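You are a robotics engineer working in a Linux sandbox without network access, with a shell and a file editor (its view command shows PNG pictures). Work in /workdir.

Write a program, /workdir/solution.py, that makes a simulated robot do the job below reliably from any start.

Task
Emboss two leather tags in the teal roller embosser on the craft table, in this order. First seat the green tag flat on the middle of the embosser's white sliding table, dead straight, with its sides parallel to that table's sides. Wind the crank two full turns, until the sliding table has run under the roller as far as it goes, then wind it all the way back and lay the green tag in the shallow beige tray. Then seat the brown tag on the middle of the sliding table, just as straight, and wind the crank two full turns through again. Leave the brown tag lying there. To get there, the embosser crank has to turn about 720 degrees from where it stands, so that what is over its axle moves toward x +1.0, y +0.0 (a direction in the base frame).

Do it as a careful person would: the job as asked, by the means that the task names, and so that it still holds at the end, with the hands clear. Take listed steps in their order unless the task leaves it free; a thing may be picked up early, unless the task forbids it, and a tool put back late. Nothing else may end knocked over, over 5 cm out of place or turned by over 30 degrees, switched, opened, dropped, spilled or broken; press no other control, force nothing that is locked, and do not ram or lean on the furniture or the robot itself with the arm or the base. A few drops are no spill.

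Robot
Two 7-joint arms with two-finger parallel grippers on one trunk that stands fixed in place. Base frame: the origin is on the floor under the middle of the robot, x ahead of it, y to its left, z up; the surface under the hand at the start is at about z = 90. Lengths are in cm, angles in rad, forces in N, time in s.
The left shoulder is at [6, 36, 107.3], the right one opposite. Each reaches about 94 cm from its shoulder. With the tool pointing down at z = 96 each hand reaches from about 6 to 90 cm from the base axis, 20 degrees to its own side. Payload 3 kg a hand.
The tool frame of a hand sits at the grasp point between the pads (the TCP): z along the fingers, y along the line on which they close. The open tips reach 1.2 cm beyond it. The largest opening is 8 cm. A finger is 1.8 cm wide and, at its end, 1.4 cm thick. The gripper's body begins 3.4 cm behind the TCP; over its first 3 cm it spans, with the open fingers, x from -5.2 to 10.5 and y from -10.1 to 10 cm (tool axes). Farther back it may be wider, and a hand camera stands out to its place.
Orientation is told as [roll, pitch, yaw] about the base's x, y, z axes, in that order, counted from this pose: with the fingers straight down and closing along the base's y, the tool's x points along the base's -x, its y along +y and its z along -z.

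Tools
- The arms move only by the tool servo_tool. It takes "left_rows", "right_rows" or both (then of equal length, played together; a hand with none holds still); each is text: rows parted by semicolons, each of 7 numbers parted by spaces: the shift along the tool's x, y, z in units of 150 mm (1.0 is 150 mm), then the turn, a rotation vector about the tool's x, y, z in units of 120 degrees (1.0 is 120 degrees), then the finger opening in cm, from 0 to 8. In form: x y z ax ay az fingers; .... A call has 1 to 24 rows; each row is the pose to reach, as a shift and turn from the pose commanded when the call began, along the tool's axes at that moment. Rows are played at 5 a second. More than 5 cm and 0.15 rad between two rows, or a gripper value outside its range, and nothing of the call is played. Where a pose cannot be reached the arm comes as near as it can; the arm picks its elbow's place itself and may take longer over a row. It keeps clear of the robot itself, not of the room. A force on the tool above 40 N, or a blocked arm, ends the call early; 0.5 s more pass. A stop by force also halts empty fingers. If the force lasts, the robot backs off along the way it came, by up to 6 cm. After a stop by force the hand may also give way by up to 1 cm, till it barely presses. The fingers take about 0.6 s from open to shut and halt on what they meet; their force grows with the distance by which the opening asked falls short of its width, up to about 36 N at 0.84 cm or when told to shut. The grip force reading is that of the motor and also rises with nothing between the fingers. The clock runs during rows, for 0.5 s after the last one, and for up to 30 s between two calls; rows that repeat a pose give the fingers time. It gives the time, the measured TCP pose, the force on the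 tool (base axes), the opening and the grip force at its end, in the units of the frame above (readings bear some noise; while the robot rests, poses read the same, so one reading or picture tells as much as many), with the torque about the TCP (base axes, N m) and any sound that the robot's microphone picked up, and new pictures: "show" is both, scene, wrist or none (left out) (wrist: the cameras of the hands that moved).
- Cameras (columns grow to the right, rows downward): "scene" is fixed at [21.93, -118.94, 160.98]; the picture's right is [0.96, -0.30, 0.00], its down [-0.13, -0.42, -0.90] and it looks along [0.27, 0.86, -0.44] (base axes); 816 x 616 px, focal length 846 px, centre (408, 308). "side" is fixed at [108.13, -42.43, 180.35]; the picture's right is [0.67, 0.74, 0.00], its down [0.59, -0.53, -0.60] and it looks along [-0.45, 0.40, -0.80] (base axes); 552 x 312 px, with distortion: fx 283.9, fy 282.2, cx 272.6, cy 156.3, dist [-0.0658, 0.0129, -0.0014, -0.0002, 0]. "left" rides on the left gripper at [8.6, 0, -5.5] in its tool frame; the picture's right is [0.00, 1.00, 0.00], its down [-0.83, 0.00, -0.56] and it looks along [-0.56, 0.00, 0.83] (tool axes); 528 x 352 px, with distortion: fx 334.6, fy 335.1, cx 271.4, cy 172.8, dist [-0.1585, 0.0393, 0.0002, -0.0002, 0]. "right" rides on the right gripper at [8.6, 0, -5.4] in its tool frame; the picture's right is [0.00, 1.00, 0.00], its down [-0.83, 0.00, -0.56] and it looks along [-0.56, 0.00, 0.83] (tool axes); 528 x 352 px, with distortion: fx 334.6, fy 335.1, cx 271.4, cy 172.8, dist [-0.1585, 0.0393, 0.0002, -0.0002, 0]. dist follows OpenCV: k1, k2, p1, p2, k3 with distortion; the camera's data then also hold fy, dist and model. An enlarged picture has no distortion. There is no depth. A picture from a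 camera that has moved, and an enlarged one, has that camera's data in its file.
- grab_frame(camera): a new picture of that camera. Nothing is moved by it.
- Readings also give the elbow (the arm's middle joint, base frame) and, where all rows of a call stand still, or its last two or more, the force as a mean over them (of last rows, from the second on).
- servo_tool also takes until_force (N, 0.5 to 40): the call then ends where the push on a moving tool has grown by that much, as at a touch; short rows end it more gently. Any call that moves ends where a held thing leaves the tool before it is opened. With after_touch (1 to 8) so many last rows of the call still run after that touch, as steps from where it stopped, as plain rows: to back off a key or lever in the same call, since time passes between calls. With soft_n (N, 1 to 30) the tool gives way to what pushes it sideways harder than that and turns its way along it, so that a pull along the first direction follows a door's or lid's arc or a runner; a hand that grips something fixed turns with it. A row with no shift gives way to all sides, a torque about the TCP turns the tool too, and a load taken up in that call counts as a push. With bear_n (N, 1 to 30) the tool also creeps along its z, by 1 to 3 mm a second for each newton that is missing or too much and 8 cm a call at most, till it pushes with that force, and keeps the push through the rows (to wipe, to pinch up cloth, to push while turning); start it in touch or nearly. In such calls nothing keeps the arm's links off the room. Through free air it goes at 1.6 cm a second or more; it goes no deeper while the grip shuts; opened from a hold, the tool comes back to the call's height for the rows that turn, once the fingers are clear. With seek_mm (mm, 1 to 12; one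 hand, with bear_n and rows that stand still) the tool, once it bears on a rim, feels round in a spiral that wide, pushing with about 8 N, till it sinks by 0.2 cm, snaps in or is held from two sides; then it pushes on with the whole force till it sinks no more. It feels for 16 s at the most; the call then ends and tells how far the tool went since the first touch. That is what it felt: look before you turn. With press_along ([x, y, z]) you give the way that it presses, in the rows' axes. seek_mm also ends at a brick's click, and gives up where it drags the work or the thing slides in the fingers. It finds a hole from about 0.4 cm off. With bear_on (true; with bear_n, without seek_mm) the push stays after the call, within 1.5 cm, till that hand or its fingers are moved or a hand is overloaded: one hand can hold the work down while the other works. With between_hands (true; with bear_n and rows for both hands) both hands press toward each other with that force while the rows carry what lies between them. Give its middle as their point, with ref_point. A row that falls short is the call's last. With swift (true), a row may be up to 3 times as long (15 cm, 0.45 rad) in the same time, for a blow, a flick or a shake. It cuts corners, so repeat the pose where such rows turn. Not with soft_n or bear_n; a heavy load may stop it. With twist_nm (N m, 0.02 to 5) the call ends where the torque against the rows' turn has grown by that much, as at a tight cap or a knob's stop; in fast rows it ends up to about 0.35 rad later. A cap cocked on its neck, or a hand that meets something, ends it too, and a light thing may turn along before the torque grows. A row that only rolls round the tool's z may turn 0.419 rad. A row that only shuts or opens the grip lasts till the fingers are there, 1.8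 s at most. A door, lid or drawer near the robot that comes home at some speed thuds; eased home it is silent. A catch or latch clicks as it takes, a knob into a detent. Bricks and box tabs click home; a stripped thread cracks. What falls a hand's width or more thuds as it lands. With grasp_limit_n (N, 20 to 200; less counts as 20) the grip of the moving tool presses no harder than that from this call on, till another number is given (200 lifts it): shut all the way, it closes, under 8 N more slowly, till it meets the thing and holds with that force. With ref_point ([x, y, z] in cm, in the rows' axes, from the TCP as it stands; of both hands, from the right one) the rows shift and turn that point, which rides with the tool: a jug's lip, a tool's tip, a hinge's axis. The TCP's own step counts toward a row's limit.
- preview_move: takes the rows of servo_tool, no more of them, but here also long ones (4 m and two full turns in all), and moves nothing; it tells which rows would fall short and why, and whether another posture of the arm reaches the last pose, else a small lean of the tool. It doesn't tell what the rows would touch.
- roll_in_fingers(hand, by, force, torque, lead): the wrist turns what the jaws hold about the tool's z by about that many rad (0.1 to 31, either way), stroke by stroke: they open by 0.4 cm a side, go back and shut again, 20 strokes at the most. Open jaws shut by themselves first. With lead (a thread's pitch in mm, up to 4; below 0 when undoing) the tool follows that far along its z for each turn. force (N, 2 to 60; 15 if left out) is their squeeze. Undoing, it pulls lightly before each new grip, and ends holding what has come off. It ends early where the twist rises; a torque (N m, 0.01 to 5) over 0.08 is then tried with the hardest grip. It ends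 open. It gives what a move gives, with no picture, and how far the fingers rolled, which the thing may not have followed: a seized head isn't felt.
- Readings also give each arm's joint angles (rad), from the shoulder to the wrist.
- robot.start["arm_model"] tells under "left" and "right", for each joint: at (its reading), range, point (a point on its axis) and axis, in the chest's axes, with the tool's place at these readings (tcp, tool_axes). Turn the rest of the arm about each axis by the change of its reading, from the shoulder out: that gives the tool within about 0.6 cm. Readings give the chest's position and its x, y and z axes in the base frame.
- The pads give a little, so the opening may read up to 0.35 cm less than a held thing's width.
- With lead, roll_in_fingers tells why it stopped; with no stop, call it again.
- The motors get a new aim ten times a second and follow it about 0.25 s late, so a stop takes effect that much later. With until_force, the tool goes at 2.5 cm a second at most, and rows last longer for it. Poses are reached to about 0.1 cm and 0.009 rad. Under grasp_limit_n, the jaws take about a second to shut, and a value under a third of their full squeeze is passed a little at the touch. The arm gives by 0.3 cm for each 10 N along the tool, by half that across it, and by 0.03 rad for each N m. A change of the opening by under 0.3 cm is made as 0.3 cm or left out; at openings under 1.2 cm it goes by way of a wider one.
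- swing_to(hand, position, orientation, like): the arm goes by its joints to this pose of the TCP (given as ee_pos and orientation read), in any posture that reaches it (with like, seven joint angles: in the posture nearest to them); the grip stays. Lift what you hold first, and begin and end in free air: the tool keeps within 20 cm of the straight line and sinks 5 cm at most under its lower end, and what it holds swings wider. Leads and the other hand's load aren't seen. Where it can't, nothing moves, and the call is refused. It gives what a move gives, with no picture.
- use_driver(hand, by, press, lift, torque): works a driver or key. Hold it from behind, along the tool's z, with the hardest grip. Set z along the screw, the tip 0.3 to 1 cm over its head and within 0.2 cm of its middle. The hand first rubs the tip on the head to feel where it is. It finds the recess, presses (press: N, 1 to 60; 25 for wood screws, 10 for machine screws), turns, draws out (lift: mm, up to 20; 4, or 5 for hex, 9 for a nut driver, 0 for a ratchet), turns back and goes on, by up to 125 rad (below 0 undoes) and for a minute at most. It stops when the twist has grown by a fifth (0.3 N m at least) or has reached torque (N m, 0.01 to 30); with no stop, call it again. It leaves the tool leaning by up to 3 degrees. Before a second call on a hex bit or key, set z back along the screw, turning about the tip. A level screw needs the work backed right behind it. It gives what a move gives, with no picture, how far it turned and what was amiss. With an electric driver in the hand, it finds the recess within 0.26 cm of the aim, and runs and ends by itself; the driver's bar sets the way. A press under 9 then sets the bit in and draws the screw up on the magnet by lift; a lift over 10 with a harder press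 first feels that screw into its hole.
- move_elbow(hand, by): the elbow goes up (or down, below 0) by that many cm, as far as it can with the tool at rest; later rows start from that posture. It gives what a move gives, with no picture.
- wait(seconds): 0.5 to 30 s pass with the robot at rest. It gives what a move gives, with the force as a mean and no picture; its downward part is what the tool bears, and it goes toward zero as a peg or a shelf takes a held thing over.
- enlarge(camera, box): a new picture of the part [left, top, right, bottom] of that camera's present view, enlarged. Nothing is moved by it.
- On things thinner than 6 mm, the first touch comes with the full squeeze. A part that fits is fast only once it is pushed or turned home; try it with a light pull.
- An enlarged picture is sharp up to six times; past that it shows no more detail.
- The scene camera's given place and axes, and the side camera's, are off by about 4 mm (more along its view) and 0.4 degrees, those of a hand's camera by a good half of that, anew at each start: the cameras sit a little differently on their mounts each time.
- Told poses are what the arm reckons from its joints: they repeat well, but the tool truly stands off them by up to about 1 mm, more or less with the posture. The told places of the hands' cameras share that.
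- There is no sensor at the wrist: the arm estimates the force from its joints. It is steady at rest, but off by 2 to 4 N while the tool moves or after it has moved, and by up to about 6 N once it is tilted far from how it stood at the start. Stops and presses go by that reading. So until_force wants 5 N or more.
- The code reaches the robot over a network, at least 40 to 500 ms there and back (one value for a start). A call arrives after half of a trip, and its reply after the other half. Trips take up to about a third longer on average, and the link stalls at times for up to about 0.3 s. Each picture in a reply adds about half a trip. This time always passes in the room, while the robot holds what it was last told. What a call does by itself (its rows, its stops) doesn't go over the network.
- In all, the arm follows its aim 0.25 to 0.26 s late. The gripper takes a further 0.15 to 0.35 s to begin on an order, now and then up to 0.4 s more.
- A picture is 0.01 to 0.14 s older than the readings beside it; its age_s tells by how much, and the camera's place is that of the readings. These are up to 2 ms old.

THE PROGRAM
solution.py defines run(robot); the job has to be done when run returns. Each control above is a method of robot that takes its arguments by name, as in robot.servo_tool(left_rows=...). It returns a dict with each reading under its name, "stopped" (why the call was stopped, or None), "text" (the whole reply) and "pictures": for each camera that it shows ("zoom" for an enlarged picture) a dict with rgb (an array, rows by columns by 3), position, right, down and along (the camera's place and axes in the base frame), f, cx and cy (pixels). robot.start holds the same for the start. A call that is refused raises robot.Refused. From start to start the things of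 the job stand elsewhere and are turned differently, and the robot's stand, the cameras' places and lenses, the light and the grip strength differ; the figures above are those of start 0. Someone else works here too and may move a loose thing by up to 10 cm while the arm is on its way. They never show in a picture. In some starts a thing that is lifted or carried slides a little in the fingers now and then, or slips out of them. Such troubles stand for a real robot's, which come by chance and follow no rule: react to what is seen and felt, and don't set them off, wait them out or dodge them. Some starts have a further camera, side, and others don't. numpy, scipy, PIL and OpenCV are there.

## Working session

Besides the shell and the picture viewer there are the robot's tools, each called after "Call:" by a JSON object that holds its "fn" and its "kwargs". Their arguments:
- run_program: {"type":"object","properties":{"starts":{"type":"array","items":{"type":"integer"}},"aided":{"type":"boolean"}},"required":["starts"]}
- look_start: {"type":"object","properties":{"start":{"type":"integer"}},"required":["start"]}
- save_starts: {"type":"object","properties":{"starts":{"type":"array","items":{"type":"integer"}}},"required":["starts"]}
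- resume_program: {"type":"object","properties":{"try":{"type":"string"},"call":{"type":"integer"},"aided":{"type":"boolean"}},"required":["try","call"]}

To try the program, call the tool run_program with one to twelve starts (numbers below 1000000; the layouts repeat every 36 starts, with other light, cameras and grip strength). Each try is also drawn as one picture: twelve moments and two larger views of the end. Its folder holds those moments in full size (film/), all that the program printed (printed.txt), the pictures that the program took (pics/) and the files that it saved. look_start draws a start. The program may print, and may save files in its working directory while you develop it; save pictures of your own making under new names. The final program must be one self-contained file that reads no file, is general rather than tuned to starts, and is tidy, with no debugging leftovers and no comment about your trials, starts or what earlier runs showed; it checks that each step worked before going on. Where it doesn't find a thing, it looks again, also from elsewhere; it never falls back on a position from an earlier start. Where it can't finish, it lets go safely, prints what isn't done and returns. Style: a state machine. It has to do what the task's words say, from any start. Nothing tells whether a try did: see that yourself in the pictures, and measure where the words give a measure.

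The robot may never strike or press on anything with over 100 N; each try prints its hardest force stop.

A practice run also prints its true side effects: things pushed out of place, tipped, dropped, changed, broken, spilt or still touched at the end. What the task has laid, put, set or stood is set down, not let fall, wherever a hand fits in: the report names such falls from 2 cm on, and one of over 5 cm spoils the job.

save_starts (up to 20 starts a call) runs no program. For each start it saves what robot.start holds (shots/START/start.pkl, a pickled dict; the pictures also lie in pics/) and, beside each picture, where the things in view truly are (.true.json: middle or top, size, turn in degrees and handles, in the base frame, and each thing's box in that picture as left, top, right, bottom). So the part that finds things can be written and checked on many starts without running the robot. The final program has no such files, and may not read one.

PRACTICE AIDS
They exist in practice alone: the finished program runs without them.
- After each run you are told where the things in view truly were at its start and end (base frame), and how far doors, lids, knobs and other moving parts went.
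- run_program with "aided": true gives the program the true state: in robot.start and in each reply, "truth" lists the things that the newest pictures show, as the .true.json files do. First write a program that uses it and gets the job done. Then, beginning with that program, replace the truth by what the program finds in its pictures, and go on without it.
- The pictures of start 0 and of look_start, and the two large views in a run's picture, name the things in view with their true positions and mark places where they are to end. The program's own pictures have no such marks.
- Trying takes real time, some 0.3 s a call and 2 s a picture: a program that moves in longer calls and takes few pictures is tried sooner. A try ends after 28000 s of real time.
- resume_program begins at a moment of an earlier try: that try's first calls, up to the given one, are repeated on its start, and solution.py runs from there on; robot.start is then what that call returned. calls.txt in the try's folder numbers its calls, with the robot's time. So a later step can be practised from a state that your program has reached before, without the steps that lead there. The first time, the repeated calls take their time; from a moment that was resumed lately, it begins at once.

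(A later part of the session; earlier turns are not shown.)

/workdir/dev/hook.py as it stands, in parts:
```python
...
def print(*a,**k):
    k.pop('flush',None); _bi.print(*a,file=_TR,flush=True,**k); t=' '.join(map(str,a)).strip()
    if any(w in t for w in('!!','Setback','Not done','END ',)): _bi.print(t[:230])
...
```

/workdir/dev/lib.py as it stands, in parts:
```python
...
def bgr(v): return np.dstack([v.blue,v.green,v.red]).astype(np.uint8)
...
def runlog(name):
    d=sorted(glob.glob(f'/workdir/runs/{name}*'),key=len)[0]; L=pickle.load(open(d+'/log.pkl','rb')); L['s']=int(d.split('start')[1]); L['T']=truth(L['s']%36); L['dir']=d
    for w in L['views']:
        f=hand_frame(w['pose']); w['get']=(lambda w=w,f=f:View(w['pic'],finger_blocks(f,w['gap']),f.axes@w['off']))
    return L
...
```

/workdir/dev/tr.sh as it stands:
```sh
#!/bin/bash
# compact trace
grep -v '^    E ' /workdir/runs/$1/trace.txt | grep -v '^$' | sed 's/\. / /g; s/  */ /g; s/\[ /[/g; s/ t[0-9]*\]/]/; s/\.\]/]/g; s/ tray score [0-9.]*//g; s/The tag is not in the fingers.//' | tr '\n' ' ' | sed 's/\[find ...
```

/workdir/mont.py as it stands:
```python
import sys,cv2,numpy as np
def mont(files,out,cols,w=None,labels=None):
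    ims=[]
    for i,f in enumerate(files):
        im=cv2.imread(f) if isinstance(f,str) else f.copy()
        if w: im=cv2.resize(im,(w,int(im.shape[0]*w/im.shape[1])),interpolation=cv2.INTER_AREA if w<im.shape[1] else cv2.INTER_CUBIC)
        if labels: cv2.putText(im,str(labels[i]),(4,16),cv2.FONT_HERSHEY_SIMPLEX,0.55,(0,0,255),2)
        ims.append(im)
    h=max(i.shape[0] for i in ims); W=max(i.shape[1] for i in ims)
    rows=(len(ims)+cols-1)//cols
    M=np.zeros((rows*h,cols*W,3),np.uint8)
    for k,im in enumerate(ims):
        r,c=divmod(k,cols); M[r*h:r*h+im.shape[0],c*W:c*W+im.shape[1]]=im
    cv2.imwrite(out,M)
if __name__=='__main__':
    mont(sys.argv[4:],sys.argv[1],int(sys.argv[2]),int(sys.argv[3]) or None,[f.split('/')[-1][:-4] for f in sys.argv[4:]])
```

Call:
{"fn": "run_program", "kwargs": {"starts": [11,5,12,20], "aided": true}}

```text
start 11: the program ran to its end; ended at 310 s after 192 calls; force stops 0; side effects: none; picture: runs/011_start11/film.png
truly, at the start (base frame, cm): leather tag middle [51.8, 34.4, 90.2], turned 120.0 degrees; embosser table top [53.5, 15.0, 95.0], turned -90.0 degrees; embosser crank middle [65.0, 0.3, 105.3], turned to 0.0 degrees (shut 0.0, open 720.0); finished work tray top [68.4, -8.7, 90.2], turned 179.0 degrees; leather tag middle [43.8, 49.1, 90.2], turned 91.0 degrees; embosser yoke middle [65.0, 15.0, 101.2], slid to -0.0 (shut 0.0, open 0.8); embosser roller middle [65.0, 15.0, 97.8], turned to 0.0 degrees (shut 0.0, open 360.0); finished work tray middle [68.4, -8.7, 92.0], turned 179.0 degrees; embosser table middle [58.3, 15.0, 94.5], slid to 0.0 (shut 0.0, open 16.0); badge press ram middle [59.0, -42.0, 105.1], slid to -0.0 (shut 0.0, open 5.0); badge press lever middle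 [59.2, -48.1, 127.0], turned to -0.0 degrees (shut 0.0, open 65.0)
truly, at the end (base frame, cm): leather tag middle [50.6, 21.4, 95.3], turned 98.0 degrees; embosser table top [53.5, 15.0, 95.0], turned -90.0 degrees; embosser crank middle [65.0, 0.3, 105.3], turned to 0.0 degrees (shut 0.0, open 720.0); finished work tray top [68.4, -8.7, 90.2], turned 179.0 degrees; leather tag middle [43.8, 49.1, 90.2], turned 91.0 degrees; badge press lever middle [59.2, -48.1, 127.0], turned to -0.0 degrees (shut 0.0, open 65.0); badge press ram middle [59.0, -42.0, 105.1], slid to -0.0 (shut 0.0, open 5.0); badge blank middle [45.0, -64.0, 90.6], turned -90.0 degrees; badge blank middle [54.0, -64.0, 90.6], turned -90.0 degrees
truly, parts that move: embosser crank turns from 0 (shut) to 720 (open) degrees: 0 at the start, 0 to 0 on the way, 0 at the end; embosser yoke slides from 0 (shut) to 8 (open) mm: -0 at the start, -0 to -0 on the way, -0 at the end; embosser roller turns from 0 (shut) to 360 (open) degrees: 0 at the start, 0 to 0 on the way, 0 at the end; embosser table slides from 0 (shut) to 160 (open) mm: 0 at the start, 0 to 0 on the way, 0 at the end; badge press ram slides from 0 (shut) to 50 (open) mm: -0 at the start, -0 to -0 on the way, -0 at the end; badge press lever turns from 0 (shut) to 65 (open) degrees: -0 at the start, -0 to -0 on the way, -0 at the end; craft pen drawer slides from 0 (shut) to 368 (open) mm: 0 at the start, 0 to 0 on the way, 0 at the end
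Setback in find_tag: find_tag keeps failing
Setback in find_tag: find_tag keeps failing
Setback in find_tag: find_tag keeps failing
Setback in find_tag: find_tag keeps failing
Setback in find_tag: find_tag keeps failing
Setback in find_tag: find_tag keeps failing
Setback in find_tag: find_tag keeps failing
Setback in find_tag: find_tag keeps failing
Not done: seat the green tag on the sliding table.
Not done: lay the green tag in the tray.
Not done: seat the brown tag on the sliding table.
END calls 192 t 309.4 max elbow dev 7.7 cpu 44

start 5: the program ran to its end; ended at 591 s after 222 calls; force stops 0; side effects: none; picture: runs/011_start5/film.png
truly, at the start (base frame, cm): leather tag middle [69.9, -42.1, 90.2], turned -38.0 degrees; embosser table top [41.4, -41.4, 95.0], turned -135.0 degrees; embosser crank middle [39.1, -59.9, 105.3], turned to 0.0 degrees (shut 0.0, open 720.0); finished work tray top [38.6, -74.0, 90.2], turned -3.0 degrees; leather tag middle [59.5, -10.3, 90.2], turned -98.0 degrees; embosser yoke middle [49.5, -49.5, 101.2], slid to -0.0 (shut 0.0, open 0.8); embosser roller middle [49.5, -49.5, 97.8], turned to 0.0 degrees (shut 0.0, open 360.0); embosser table middle [44.7, -44.7, 94.5], slid to 0.0 (shut 0.0, open 16.0); finished work tray middle [38.6, -74.0, 92.0], turned -3.0 degrees
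truly, at the end (base frame, cm): leather tag middle [38.1, -75.9, 90.6], turned 10.0 degrees; embosser table top [41.4, -41.4, 95.0], turned -135.0 degrees; embosser crank middle [39.1, -59.9, 105.3], turned to 0.0 degrees (shut 0.0, open 720.0); finished work tray top [38.5, -74.0, 90.2], turned -3.0 degrees; leather tag middle [41.1, -41.2, 95.2], turned -135.0 degrees; embosser yoke middle [49.5, -49.5, 101.2], slid to -0.0 (shut 0.0, open 0.8); embosser roller middle [49.5, -49.5, 97.8], turned to 0.0 degrees (shut 0.0, open 360.0); embosser table middle [44.7, -44.7, 94.5], slid to 0.0 (shut 0.0, open 16.0)
truly, parts that move: embosser crank turns from 0 (shut) to 720 (open) degrees: 0 at the start, 0 to 0 on the way, 0 at the end; embosser yoke slides from 0 (shut) to 8 (open) mm: -0 at the start, -0 to -0 on the way, -0 at the end; embosser roller turns from 0 (shut) to 360 (open) degrees: 0 at the start, 0 to 0 on the way, 0 at the end; embosser table slides from 0 (shut) to 160 (open) mm: 0 at the start, 0 to 0 on the way, 0 at the end; badge press lever turns from 0 (shut) to 65 (open) degrees: -0 at the start, -0 to -0 on the way, -0 at the end; badge press ram slides from 0 (shut) to 50 (open) mm: -0 at the start, -0 to -0 on the way, -0 at the end; craft pen drawer slides from 0 (shut) to 368 (open) mm: 0 at the start, 0 to 0 on the way, 0 at the end
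!!STOP 20 stopped in row 6 (right hand): the held thing left the tool; the commanded pose is now the measured one [ 71.45 -34.32  97.44  -0.     0.14   0.65] [0.0, 0.5, -1.5]
!!STOP 192 stopped in row 6 (right hand): the held thing left the tool; the commanded pose is now the measured one [ 48.04 -30.28  98.22   0.    -0.01  -0.88] [-0.1, 0.7, -1.4]
END calls 222 t 590.7 max elbow dev 9.6 cpu 87

start 12: the program ran to its end; ended at 845 s after 340 calls; force stops 0; side effects: none; picture: runs/011_start12/film.png
truly, at the start (base frame, cm): leather tag middle [86.1, -1.0, 90.2], turned 14.0 degrees; embosser table top [62.6, -20.1, 95.0], turned -135.0 degrees; embosser crank middle [60.3, -38.7, 105.3], turned to 0.0 degrees (shut 0.0, open 720.0); finished work tray top [64.2, -57.8, 90.2], turned -5.0 degrees; leather tag middle [78.2, 9.9, 90.2], turned -81.0 degrees; embosser yoke middle [70.7, -28.3, 101.2], slid to -0.0 (shut 0.0, open 0.8); badge press ram middle [26.2, -64.3, 105.1], slid to -0.0 (shut 0.0, open 5.0); embosser roller middle [70.7, -28.3, 97.8], turned to 0.0 degrees (shut 0.0, open 360.0); badge press lever middle [22.0, -68.8, 127.0], turned to -0.0 degrees (shut 0.0, open 65.0); embosser table middle [65.9, -23.5, 94.5], slid to 0.0 (shut 0.0, open 16.0); finished work tray middle [64.2, -57.8, 92.0], turned -5.0 degrees
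truly, at the end (base frame, cm): 
truly, parts that move: embosser crank turns from 0 (shut) to 720 (open) degrees: 0 at the start, 0 to 0 on the way, 0 at the end; embosser yoke slides from 0 (shut) to 8 (open) mm: -0 at the start, -0 to -0 on the way, -0 at the end; badge press ram slides from 0 (shut) to 50 (open) mm: -0 at the start, -0 to -0 on the way, -0 at the end; embosser roller turns from 0 (shut) to 360 (open) degrees: 0 at the start, 0 to 0 on the way, 0 at the end; badge press lever turns from 0 (shut) to 65 (open) degrees: -0 at the start, -0 to -0 on the way, -0 at the end; embosser table slides from 0 (shut) to 160 (open) mm: 0 at the start, 0 to 0 on the way, 0 at the end; craft pen drawer slides from 0 (shut) to 368 (open) mm: 0 at the start, 0 to 0 on the way, 0 at the end
Setback in drag_tag: the right hand fell short of its pose
Setback in drag_tag: the right hand fell short of its pose
!!STOP 261 stopped in row 11 (left hand): the held thing left the tool; the commanded pose is now the measured one [70.33 -1.9  93.79 -0.   -0.01 -0.31] [0.0, -1.2, -0.4]
END calls 340 t 844.8 max elbow dev 17.9 cpu 138

start 20: the program ran to its end; ended at 613 s after 232 calls; force stops 0; side effects: none; picture: runs/011_start20/film.png
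truly, at the start (base frame, cm): leather tag middle [52.3, 13.5, 90.2], turned 11.0 degrees; embosser table top [58.5, 0.0, 95.0], turned -90.0 degrees; embosser crank middle [70.0, -14.8, 105.3], turned to 0.0 degrees (shut 0.0, open 720.0); finished work tray top [66.0, -31.0, 90.2], turned -21.0 degrees; leather tag middle [50.6, 32.1, 90.2], turned 24.0 degrees; embosser yoke middle [70.0, 0.0, 101.2], slid to -0.0 (shut 0.0, open 0.8); embosser table middle [63.3, 0.0, 94.5], slid to 0.0 (shut 0.0, open 16.0); embosser roller middle [70.0, 0.0, 97.8], turned to 0.0 degrees (shut 0.0, open 360.0)
truly, at the end (base frame, cm): leather tag middle [66.1, -31.9, 90.6], turned 90.0 degrees; embosser table top [58.5, 0.0, 95.0], turned -90.0 degrees; embosser crank middle [70.0, -14.8, 105.3], turned to 0.0 degrees (shut 0.0, open 720.0); finished work tray top [66.0, -31.4, 90.2], turned -21.0 degrees; leather tag middle [58.4, 0.1, 95.2], turned 90.0 degrees; badge press lever middle [64.2, -63.1, 127.0], turned to -0.0 degrees (shut 0.0, open 65.0); badge press ram middle [64.0, -57.0, 105.1], slid to -0.0 (shut 0.0, open 5.0)
truly, parts that move: embosser crank turns from 0 (shut) to 720 (open) degrees: 0 at the start, 0 to 0 on the way, 0 at the end; embosser yoke slides from 0 (shut) to 8 (open) mm: -0 at the start, -0 to -0 on the way, -0 at the end; embosser table slides from 0 (shut) to 160 (open) mm: 0 at the start, 0 to 0 on the way, 0 at the end; embosser roller turns from 0 (shut) to 360 (open) degrees: 0 at the start, 0 to 0 on the way, 0 at the end; badge press lever turns from 0 (shut) to 65 (open) degrees: -0 at the start, -0 to -0 on the way, -0 at the end; badge press ram slides from 0 (shut) to 50 (open) mm: -0 at the start, -0 to -0 on the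 way, -0 at the end; craft pen drawer slides from 0 (shut) to 368 (open) mm: 0 at the start, 0 to 0 on the way, 0 at the end
Setback in drag_tag: the right hand fell short of its pose
END calls 232 t 612.8 max elbow dev 3.8 cpu 96
```

```bash
cd /workdir; dev/tr.sh 011_start11 300 | head -12; echo; dev/tr.sh 011_start20 330
```

```text
[survey c0] plate [1 0.43 197 ]Done: find the embosser, the tray and the tags. 
[find c6] T [([51.8, 34.4, 90.2], 120.0, 0)] tag 90.0 [1 0.24 180 ] [pick c9] tag 90.0 [0.4 1.17 97 ] lean [0.98 0.32 57 ] [45.5 36.5 91.5] [1 -9] 
[find c11] T [([42.9, 35.3, 90.2], 119.0, 0)] tag 90.0 [1 0.19 124 ] [pick c14] tag 90.0 [1 0.44 180 ] touch [0.02 0.02 0.01] [-0.5 -0.6 -1.2]  DROP at [-14.2 6.4 7.3] [lost c22] 
[find c23] T [([50.6, 21.4, 95.3], 98.0, 2)] tag 95.0 [0.99 0.43 180 ] [pick c25] tag 95.0 [0.59 1.06 180 ] tag 90.0 [0.98 0.14 62 ] 
[find c27] T [([50.6, 21.4, 95.3], 98.0, 2)] tag 95.0 [0.98 0.43 180 ] [pick c29] tag 95.0 [0.58 1.09 180 ] tag 90.0 [0.98 0.18 62 ] 
[find c31] T [([50.6, 21.4, 95.3], 98.0, 2)] tag 95.0 [0.98 0.42 180 ] [pick c33] tag 95.0 [0.61 1.08 180 ] tag 90.0 [0.98 0.29 62 ] 
[find c35] T [([50.6, 21.4, 95.3], 98.0, 2)] tag 95.0 [0.98 0.47 180 ] [pick c37] tag 95.0 [0.52 1.22 180 ] tag 90.0 [0.98 0.28 62 ] 
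[find c39] T [([50.6, 21.4, 95.3], 98.0, 2)] tag 95.0 [0.98 0.47 180 ] [pick c41] tag 95.0 [0.59 1.05 180 ] tag 90.0 [0.98 0.2 63 ] 
[find c43] T [([50.6, 21.4, 95.3], 98.0, 2)] tag 95.0 [0.98 0.46 180 ] [pick c45] tag 95.0 [0.58 1.07 180 ] tag 90.0 [0.98 0.13 62 ] 
[find c47] T [([50.6, 21.4, 95.3], 98.0, 2)] tag 95.0 [0.98 0.5 180 ] [pick c49] tag 95.0 [0.61 1.07 180 ] tag 90.0 [0.98 0.15 62 ] 
[find c51] T [([50.6, 21.4, 95.3], 98.0, 2)] tag 95.0 [0.97 0.45 180 ] [pick c53] tag 95.0 [0.58 1.12 180 ] tag 90.0 [0.98 0.32 62 ] 
[find c55] T [([50.6, 21.4, 95.3], 98.0, 2)] tag 95.0 [0.98 0.44 180 ] [pick c57] tag 95.0 [0.57 1.06 180 ] tag 90.0 [0.98 0.3 63 ] 

[survey c0] plate [1 0.28 197 ]Done: find the embosser, the tray and the tags. 
[find c5] T [([52.3, 13.5, 90.2], 11.0, 0)] tag 90.0 [0.98 0.25 174 ] [pick c8] tag 90.0 [0.82 0.89 174 ] touch [0.11 0.04 -0.02] [1.1 2.4 1.1]  DROP at [-15.3 7.3 7.7] [lost c16] 
[find c17] T [([54.9, 15.4, 90.2], 44.0, 0)] tag 90.0 [1 0.17 176 ] [pick c19] tag 90.0 [1 0.44 132 ] [pick c21] tag 90.0 [1 0.52 180 ] touch [0.02 -0 -0.03] [1.5 0.3 0.7]  DROP at [-12.7 9.2 7.2] [lost c29] 
[find c30] T [([58.4, 12.6, 90.2], 76.0, 0)] tag 90.0 [1 0.29 163 ] [pick c32] [drag c32] touch [0.06 -0.02 -0.02] [0 7] 
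[find c36] T [([58.4, 19.6, 90.2], 75.0, 0)] tag 90.0 [1 0.13 180 ] [pick c38] tag 90.0 [0.99 0.56 180 ] touch [0.06 -0.03 -0.01] [1.4 0.4 0.8]  DROP at [-12 10.6 7.1] [lost c46] 
[find c47] tag 90.0 [1 0.19 165 ] [pick c49] [drag c49] touch [0.06 -0.02 -0.03] [0 7] 
[find c53] tag 90.0 [1 0.18 180 ] [pick c55] tag 90.0 [0.99 0.51 180 ] touch [-0.01 -0.04 -0.01] [0.5 0.9 0.9] [carry c62] [lay c65] in hand [1 0.13 92 ] [-0.01 0.02 -0.04] [-0.29 -0.11 0.17] touch [0.011 0.034 -0.066 0.002 -0 -0.003] [1.9 -0.1 0.4] [check_seat c70] plate [1 0.14 197 ] tag 95.0 [1 0.19 180 ]The green tag lies 0.
[find c72] T [] T [([58.4, 0.0, 95.2], 90.0, 180)] tag 95.0 [1 0.28 180 ] [pick c77] tag 95.0 [1 0.43 180 ] touch [-0.02 -0.02 0.05] [1.2 -0.3 0.5]  DROP at [-10.9 -20.2 6.1] [lost c85] 
[find c86] T [([58.9, -20.2, 94.2], 93.0, 180)] T [([58.9, -20.2, 94.2], 93.0, 180)] tag 90.4 [0.5 1.03 180 ] [drag c90] touch [0.06 0.06 3.63] [0 -10]Setback in drag: the right hand fell short of its pose [recover c93] 
[find c95] tag 90.4 [0.88 0.84 180 ] [pick c99] [drag c99] touch [0 0.08 0.03] [2.5 -4.3] 
[find c103] T [([62.6, -28.0, 90.6], 72.0, 180)] T [([62.6, -28.0, 90.6], 72.0, 180)] tag 90.4 [1 0.16 180 ] [pick c107] tag 90.4 [1 0.45 180 ] touch [0.01 -0.01 0.04] [1.1 -0.8 1.7]  DROP at [-4.8 -30.8 3.8] [lost c115] 
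[find c116] tag 90.4 [1 0.35 180 ] [pick c120] tag 90.4 [1 0.44 180 ] touch [0.03 0.01 0.04] [0.8 -2 0.8]  DROP at [-4.2 -31.4 5.3] [lost c128] 
[find c129] T [([65.5, -31.4, 90.6], 89.0, 180)] T [([65.5, -31.4, 90.6], 89.0, 180)] tag 90.4 [1 0.35 180 ] [pick c133] tag 90.4 [1 0.44 180 ] touch [-0.03 -0.01 0.03] [2.1 -1 1.2] [carry c139] [lay c140] touch [-0.006 0.021 0.04 0 0 0.002] [0.6 -0.7 0.8] [check_tray c144] tag 90.4 [1 0.12 180 ]Done: lay the green tag in the tr
[find c146] T [([50.6, 32.1, 90.2], 24.0, 0)] tag 90.0 [1 0.28 180 ] [pick c149] tag 90.0 [1 0.47 180 ] touch [0.03 -0.02 0 ] [1.3 -0.4 0.9]  DROP at [-14.6 11.2 7 ] [lost c157] 
[find c158] T [([55.5, 11.8, 90.2], 88.0, 0)] tag 90.0 [0.8 0.71 163 ] lean [0.99 0.42 180 ] [55.3 11.7 91.7] [1 15] [pick c160] [drag c160] touch [0.07 -0.05 -0.04] [0 7] 
[find c165] T [([55.4, 18.7, 90.2], 88.0, 0)] tag 90.0 [1 0.16 180 ] [pick c167] tag 90.0 [0.83 0.75 180 ] touch [0.03 -0 -0.02] [1.7 -0.5 -0.3]  DROP at [-11.2 9.6 7.1] [lost c175] 
[find c176] T [([58.8, 12.0, 90.2], 91.0, 0)] tag 90.0 [0.91 0.53 164 ] [pick c178] [drag c178] touch [-0.05 -0.01 -0.03] [0 7] 
[find c182] T [([58.9, 19.0, 90.2], 91.0, 0)] tag 90.0 [1 0.14 180 ] [pick c184] tag 90.0 [0.81 0.84 180 ] touch [-0.01 -0.04 -0.01] [1.5 -0.5 0.7]  DROP at [-11.1 7.1 7.3] [lost c192] 
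[find c193] T [([58.1, 11.7, 90.2], 90.0, 0)] tag 90.0 [0.76 0.99 164 ] [pick c195] [drag c195] touch [-0 0.06 -0.02] [0 7] 
[find c199] T [([58.1, 18.6, 90.2], 90.0, 0)] tag 90.0 [1 0.14 180 ] [pick c201] tag 90.0 [0.92 0.7 180 ] touch [0.05 -0 -0.03] [2.3 -1 1.9] [carry c207] [lay c208] in hand [1 0.35 93 ] [-0.02 -0.01 0.04] [0 -0.23 -0.19] touch [0.094 -0.062 0.045 -0 0 0.003] [0.9 -0.5 0.9] [check_seat c213] plate [1 0.15 197 ] tag 95.0 [1 0.21 1
```

```bash
cd /workdir; cat > /tmp/a.py <<'EOF'
exec(open('/workdir/dev/lib.py').read())
L=runlog('011_start11'); V=L['views']
for i,w in enumerate(V[:10]): print(i,w['state'],w['n'],w['pose'].round(2))
ims=[]
for i in (7,8):
    v=V[i]['get'](); T=[t for t in V[i]['truth'] if t['name']=='leather tag']; print(T)
    ims.append(cv2.resize(bgr(v),None,fx=1.4,fy=1.4))
cv2.imwrite('/workdir/v/a.png',np.hstack(ims))
EOF
python /tmp/a.py
```

```text
0  0 [ 46.56  38.04 129.35   0.     0.     0.  ]
1  0 [ 55.58  -6.5  123.3   -0.     0.     0.  ]
2 survey 3 [ 60.92 -22.26 127.57   0.     0.3   -0.36]
3 survey 6 [ 55.65  15.31 112.8    0.     0.3   -0.  ]
4 find_tag 9 [ 50.07  33.51 108.83   0.     0.3   -2.62]
5 pick_tag 11 [52.87 35.05 93.72  0.    0.   -2.62]
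6 find_tag 14 [ 53.36  33.17 108.87   0.     0.3   -0.64]
7 pick_tag 16 [42.83 35.35 93.67 -0.    0.    0.52]
8 find_tag 25 [ 52.64  20.74 113.84   0.     0.3   -0.32]
9 pick_tag 27 [50.61 21.59 98.72 -0.    0.    0.14]
[{'name': 'leather tag', 'centre': [42.9, 35.3, 90.2], 'size': [6.0, 9.0, 0.4], 'yaw': 119.0, 'tilt': 0, 'foot_top_z': [90.0, 90.4]}, {'name': 'leather tag', 'centre': [43.8, 49.1, 90.2], 'size': [6.0, 9.0, 0.4], 'yaw': 91.0, 'tilt': 0, 'foot_top_z': [90.0, 90.4]}]
[{'name': 'leather tag', 'centre': [50.6, 21.4, 95.3], 'size': [6.0, 9.0, 0.4], 'yaw': 98.0, 'tilt': 2, 'foot_top_z': [95.0, 95.7]}, {'name': 'leather tag', 'centre': [43.8, 49.1, 90.2], 'size': [6.0, 9.0, 0.4], 'yaw': 91.0, 'tilt': 0, 'foot_top_z': [90.0, 90.4]}]
```

View /workdir/v/a.png

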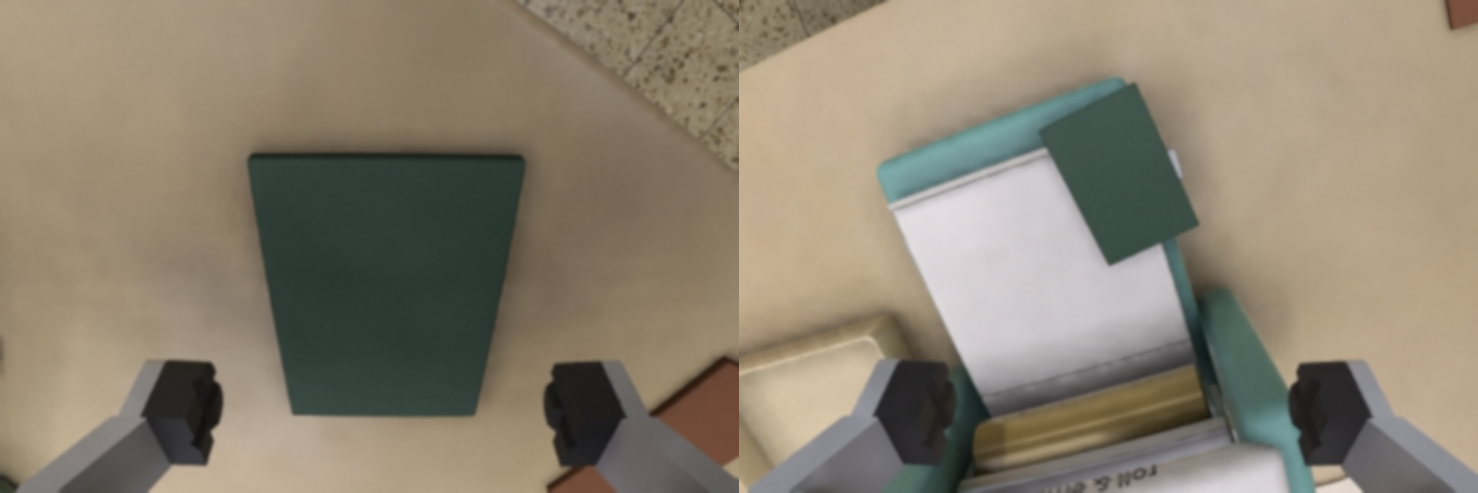

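```bash
cd /workdir; dev/tr.sh 011_start5 300; echo; dev/tr.sh 011_start12 300
```

```text
[survey c0] plate [1 0.6 197 ]Done: find the embosser, the tray and the tags. 
[find c5] T [([69.9, -42.1, 90.2], -38.0, 0)] tag 90.0 [1 0.29 180 ] [pick c7] [drag c7] touch [0.03 -0 0.05] [2.5 4.3] 
[find c11] T [([72.4, -37.9, 90.2], -38.0, 0)] tag 90.0 [1 0.4 180 ] [pick c13] tag 90.0 [1 0.6 180 ] touch [0.07 0.03 0.03] [0.1 0.6 -0.4]  !!STOP 20 stopped in row 6 (right hand): the held thing left the tool; the commanded pose is now the measured one [71.45 -34.32 97.44 -0 0.14 0.65] [0.0, 0.5, 
[find c21] T [([71.8, -35.6, 90.2], -47.0, 0)] tag 90.0 [1 0.48 180 ] [pick c23] tag 90.0 [1 0.54 180 ] touch [0.03 -0.02 0.06] [-1 0.1 -1.7]  DROP at [-11.5 9.8 6.7] [lost c32] 
[find c33] T [([50.5, -33.9, 90.2], -135.0, 0)] tag 90.0 [0.84 0.84 164 ] lean [0.99 0.43 180 ] [50.2 -33.9 91.1] [-4 -9] [pick c35] [drag c35] touch [0.07 -0.01 0.03] [5 8.7] 
[find c43] T [([55.4, -25.1, 90.2], -135.0, 0), ([59.5, -10.3, 90.2], -98.0, 0)] tag 90.0 [1 0.33 180 ] [pick c47] tag 90.0 [1 0.52 180 ] touch [0.04 0.04 0.05] [0.2 0.4 -0.3]  DROP at [-12.2 11 6.7] [lost c55] 
[find c56] T [([49.8, -31.9, 90.2], -135.0, 0)] tag 90.0 [1 0.44 164 ] [pick c58] [drag c58] touch [0.04 -0.01 0.05] [3.5 6.1] 
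[find c64] T [([53.2, -25.9, 90.2], -135.0, 0), ([59.5, -10.3, 90.2], -98.0, 0)] tag 90.0 [1 0.28 180 ] [pick c68] tag 90.0 [1 0.58 180 ] touch [0.01 0.02 0.03] [-0.8 -0.5 -0.9] [carry c74] [lay c75] in hand [1 0.35 92 ] [0.03 0.12 0.03] [-0.11 0.29 0.04] touch [0.047 0.01 0.08 0.003 -0.004 0.003] [
[find c82] T [] T [([41.2, -41.2, 95.2], -135.0, 0)] tag 95.0 [1 0.29 180 ] [pick c86] tag 95.0 [1 0.51 180 ] touch [0.01 0.05 0.06] [-0.7 0.5 -1.1]  DROP at [12.8 -14.2 16.3] [lost c95] 
[find c96] T [([44.6, -72.5, 90.6], 35.0, 180)] T [([44.6, -72.5, 90.6], 35.0, 180)] tag 90.4 [1 0.26 180 ] [pick c100] tag 90.4 [1 0.56 180 ] touch [0.04 -0.02 0.09] [-0.9 0.1 -1.5]  DROP at [12.2 -24.1 2.9] [lost c108] 
[find c109] T [([41.1, -74.9, 90.6], 22.0, 180)] T [([41.1, -74.9, 90.6], 22.0, 180)] tag 90.4 [1 0.37 180 ] [pick c113] tag 90.4 [0.99 0.95 157 ] touch [0.03 0.02 0.02] [-0.4 0 0.1]  DROP at [10.9 -26.5 5.5] [lost c121] 
[find c122] T [([38.5, -75.8, 90.6], 14.0, 180)] T [([38.5, -75.8, 90.6], 14.0, 180)] tag 90.4 [1 0.41 180 ] [pick c126] tag 90.4 [1 0.72 159 ] touch [0.06 -0.04 0.05] [-0.2 1.8 -1.6] [carry c132] [lay c133] touch [0.025 -0.024 0.05 0.002 0.003 -0.004] [0.2 0.7 -0.4] [check_tray c137] tag 90.4 [1 0.
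[find c139] T [([59.5, -10.3, 90.2], -98.0, 0)] tag 90.0 [1 0.42 180 ] [pick c142] tag 90.0 [1 0.6 180 ] touch [0.02 0.1 0.06] [0.9 -1.3 -1.1]  DROP at [-14.6 12.2 6.2] [lost c150] 
[find c151] T [([48.3, -30.4, 90.2], -131.0, 0)] tag 90.0 [0.99 0.49 163 ] [pick c153] [drag c153] touch [0.11 0.05 0.04] [3.5 6.1] 
[find c159] T [([51.7, -24.5, 90.2], -131.0, 0)] tag 90.0 [1 0.38 180 ] [pick c163] tag 90.0 [1 0.61 180 ] touch [0.08 -0 0.06] [0.3 1.9 -1.9]  DROP at [-13.5 10 6.9] [lost c171] 
[find c172] T [([46.9, -30.4, 90.2], -135.0, 0)] tag 90.0 [0.77 0.99 164 ] lean [0.93 0.53 180 ] [46.8 -30.4 90.5] [-4 -6] lean [0.94 0.52 180 ] [46.8 -30.4 90.5] [-4 -6] [pick c174] [drag c174] touch [0.04 -0.01 0.03] [3.5 6.1] 
[find c181] T [([50.3, -24.3, 90.2], -134.0, 0)] tag 90.0 [1 0.32 180 ] [pick c185] tag 90.0 [1 0.54 180 ] touch [-0.03 -0.03 0.05] [0.2 0.3 -1.3]  !!STOP 192 stopped in row 6 (right hand): the held thing left the tool; the commanded pose is now the measured one [48.04 -30.28 98.22 0 -0.01 -0.88] [-
[find c193] T [([48.6, -28.8, 90.2], -139.0, 0)] tag 90.0 [1 0.4 180 ] [pick c195] [drag c195] touch [0.04 -0.01 0.06] [4.3 2.5] 
[find c201] T [([52.9, -26.3, 90.2], -139.0, 0)] tag 90.0 [1 0.37 180 ] [pick c205] tag 90.0 [1 0.6 180 ] touch [-0.02 0.03 0.05] [0 -0.2 0.4] [carry c211] [lay c212] in hand [0.97 0.35 91 ] [0.04 0.13 -0.03] [-0.29 0 -0.04] touch [-0.005 -0.049 0.033 0 -0.002 -0.002] [-0.1 0.6 0.3] [check_seat c217


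[survey c0] plate [1 0.37 197 ]Done: find the embosser, the tray and the tags. 
[find c5] T [([86.1, -1.0, 90.2], 14.0, 0), ([78.2, 9.9, 90.2], -81.0, 0)] tag 90.0 [1 0.35 180 ] [pick c7] [drag c7] touch [0.06 0.03 0.11] [-10 0] 
[find c14] T [([75.9, -1.0, 90.2], 14.0, 0), ([78.2, 9.9, 90.2], -81.0, 0)] tag 90.0 [1 0.21 180 ] [pick c16] tag 90.0 [1 0.54 180 ] touch [-0.01 -0.08 0.02] [-1.2 0.7 0.4]  DROP at [-13.9 9.3 6.9] [lost c26] 
[find c27] T [([71.9, -9.9, 90.2], -127.0, 180)] tag 90.0 [1 0.22 163 ] [pick c29] [drag c29] touch [0.07 -0.02 0.1 ] [3.5 6.1] 
[find c35] tag 90.0 [1 0.21 180 ] [pick c37] tag 90.0 [1 0.7 180 ] touch [0.03 0.08 0.02] [-1.4 -0.2 -0.7]  DROP at [-12.6 10.2 7 ] [lost c47] 
[find c48] tag 90.0 [0.97 0.55 163 ] [pick c50] [drag c50] touch [0.01 -0.07 0.12] [5 8.7] 
[find c57] T [([75.3, -2.1, 90.2], -135.0, 180), ([78.2, 9.9, 90.2], -81.0, 0)] tag 90.0 [1 0.27 180 ] [pick c59] tag 90.0 [1 0.49 180 ] touch [0.11 0.06 0.04] [0.3 -0.3 -0.3]  DROP at [-12.9 9.3 7.1] [lost c69] 
[find c70] T [([71.3, -10.4, 90.2], 41.0, 0)] tag 90.0 [1 0.35 163 ] [pick c72] [drag c72] touch [0.09 0.01 0.1 ] [3.5 6.1] 
[find c78] T [([74.7, -4.3, 90.2], 41.0, 0), ([78.2, 9.9, 90.2], -81.0, 0)] tag 90.0 [1 0.28 180 ] [pick c80] tag 90.0 [1 0.59 180 ] touch [0.07 0.02 0.03] [-1.5 1.1 -0.7] [carry c88] [lay c89] in hand [1 0.22 93 ] [-0.04 0.09 -0.02] [0.11 0.11 0.13] touch [0.001 0.003 0.024 -0 0.002 0.002] [-3.2 -0
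[find c96] T [] T [([62.5, -20.0, 95.2], 45.0, 0)] tag 95.0 [1 0.35 180 ] [pick c100] tag 95.0 [1 0.71 180 ] touch [0.04 -0 0.02] [-0.6 1 0.3]  DROP at [-11.4 -10.7 6.6] [lost c108] 
[find c109] T [] T [([54.7, -28.8, 90.2], 45.0, 0)] tag 90.0 [0.88 0.74 164 ] lean [1 0.38 180 ] [54.6 -28.5 91.2] [-1 -7] [pick c113] [drag c113] touch [-0.01 0.01 0.1 ] [-8.7 -5 ] 
[find c121] T [] T [([46.0, -33.6, 90.2], 45.0, 0)] tag 90.0 [1 0.39 180 ] [pick c127] tag 90.0 [1 0.51 180 ] touch [-0.04 0.01 0.04] [-1.9 1.2 -0.4]  DROP at [6.1 -37.1 7.3] [lost c136] 
[find c137] T [([47.0, -58.8, 92.4], 61.0, 24)] T [([47.0, -58.8, 92.4], 61.0, 24)] tag 90.0 [0.35 1.22 180 ] lean [0.84 0.67 180 ] [47.1 -58.7 92.3] [-12 22] [pick c141] [drag c141] touch [0 -0.02 2.7 ] [-3.5 6.1]Setback in drag: the right hand fell short of its pose [recover c145] 
[find c147] T [([44.9, -56.3, 90.2], 61.0, 0)] T [([44.9, -56.3, 90.2], 61.0, 0)] tag 90.0 [1 0.35 180 ] [pick c151] tag 90.0 [1 0.53 180 ] touch [0.04 -0.01 0.04] [-1.1 1.1 -0.5]  DROP at [7.8 -34.3 6.1] [lost c159] 
[find c160] T [([55.7, -58.2, 92.6], 42.0, 22)] T [([55.7, -58.2, 92.6], 42.0, 22)] tag 90.4 [0.55 1.23 180 ] lean [0.97 0.36 180 ] [55.7 -58.1 92.4] [16 -15] [pick c164] [drag c164] touch [0.16 -0.02 2.48] [2.6 -1.5]Setback in drag: the right hand fell short of its pose [recover c168] 
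[find c170] T [([56.8, -58.7, 90.6], 33.0, 0)] T [([56.8, -58.7, 90.6], 33.0, 0)] tag 90.4 [1 0.31 180 ] [pick c174] tag 90.4 [1 0.56 180 ] touch [0.08 0.02 0.02] [-0.4 0.8 -0.4] [carry c180] [lay c181] touch [0.06 -0.058 0.02 0 0.003 -0.006] [0 -1.2 -1.7] [check_tray c185] tag 90.4 [1 0.15 180 ] 
[find c187] T [([64.3, -57.8, 90.6], 46.0, 0)] T [([64.3, -57.8, 90.6], 46.0, 0)] tag 90.4 [1 0.47 180 ] [pick c191] tag 90.4 [1 0.38 180 ] touch [0.05 0.04 0.03] [-0.1 0.1 0.9] [carry c197] [lay c198] touch [0.03 -0.074 0.02 0 0 0.003] [-0.3 2.8 2 ] [check_tray c202] tag 90.4 [1 0.14 180 ] 
[find c204] T [([64.3, -57.6, 90.6], 45.0, 0)] T [([64.3, -57.6, 90.6], 45.0, 0)] tag 90.4 [1 0.48 180 ] [pick c208] tag 90.4 [1 0.63 180 ] touch [0.01 0.04 -0 ] [-0.1 0.5 -0.1] [carry c214] [lay c215] touch [-0 -0.004 0.02 0 -0.002 0 ] [-1.1 -0.5 -0.2] [check_tray c219] tag 90.4 [1 0.15 180 ] 
[find c221] T [([64.3, -57.5, 90.6], 45.0, 0)] T [([64.3, -57.5, 90.6], 45.0, 0)] tag 90.4 [1 0.47 180 ] [pick c225] tag 90.4 [1 0.62 180 ] touch [0.03 -0.02 0.02] [-1.6 0 0.7] [carry c231] [lay c232] [lost c233] 
[find c234] T [([64.4, -57.6, 90.6], 46.0, 0)] T [([64.4, -57.6, 90.6], 46.0, 0)] tag 90.4 [1 0.5 180 ] [pick c238] tag 90.4 [1 0.45 180 ] touch [0.01 0.02 0.03] [0.1 1.3 0.4] [carry c244] [lay c245] touch [0.01 -0.034 0.03 0 0.002 -0.004] [-2.1 -0.2 -0.7] [check_tray c249] tag 90.4 [1 0.15 180 ]Don
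[find c251] T [([78.2, 9.9, 90.2], -81.0, 0)] tag 90.0 [1 0.47 180 ] [pick c254] tag 90.0 [0.78 1.04 180 ] touch [0.05 0 0.12] [0.2 -1 -0.9]  !!STOP 261 stopped in row 11 (left hand): the held thing left the tool; the commanded pose is now the measured one [70.33 -1.9 93.79 -0 -0.01 -0.31] [0.0, -1.
[find c262] T [([73.4, -0.1, 90.2], -100.0, 0)] tag 90.0 [1 0.51 180 ] [pick c264] tag 90.0 [1 0.67 180 ] touch [-0 -0.06 0.04] [-0.1 1.6 0.9]  DROP at [-17.5 9.6 8 ] [lost c275] 
[find c276] T [([67.5, -5.0, 90.2], 87.0, 0)] tag 90.0 [1 0.27 180 ] [pick c278] tag 90.0 [1 0.34 180 ] touch [-0.03 0.01 0.04] [-1.8 1.1 -0.4]  DROP at [-14.6 9.3 8.1] [lost c289] 
[find c290] T [([69.4, -6.6, 90.2], -20.0, 180)] tag 90.0 [1 0.48 169 ] [pick c292] tag 90.0 [0.56 1.33 170 ] 
[find c296] T [([69.4, -6.6, 90.2], -20.0, 180)] tag 90.0 [0.99 0.33 171 ] [pick c298] tag 90.0 [0.58 1.3 170 ] 
[find c300] T [([69.4, -6.6, 90.2], -20.0, 180)] tag 90.0 [1 0.27 171 ] [pick c302] tag 90.0 [0.59 1.39 170 ] 
[find c304] T [([69.4, -6.6, 90.2], -20.0, 180)] tag 90.0 [1 0.27 171 ] [pick c306] tag 90.0 [0.79 1.08 171 ] touch [-0 -0.02 0.14] [-1 -1.2 -0.7] [carry c312] [lay c314] in hand [0.74 0.99 76 ] [-0.04 -0.04 0.03] [0.17 0.29 0.15] touch [-0.076 -0.019 0.175 0.003 -0.004 -0.003] [0.4 -1.6 0.4] [check
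```

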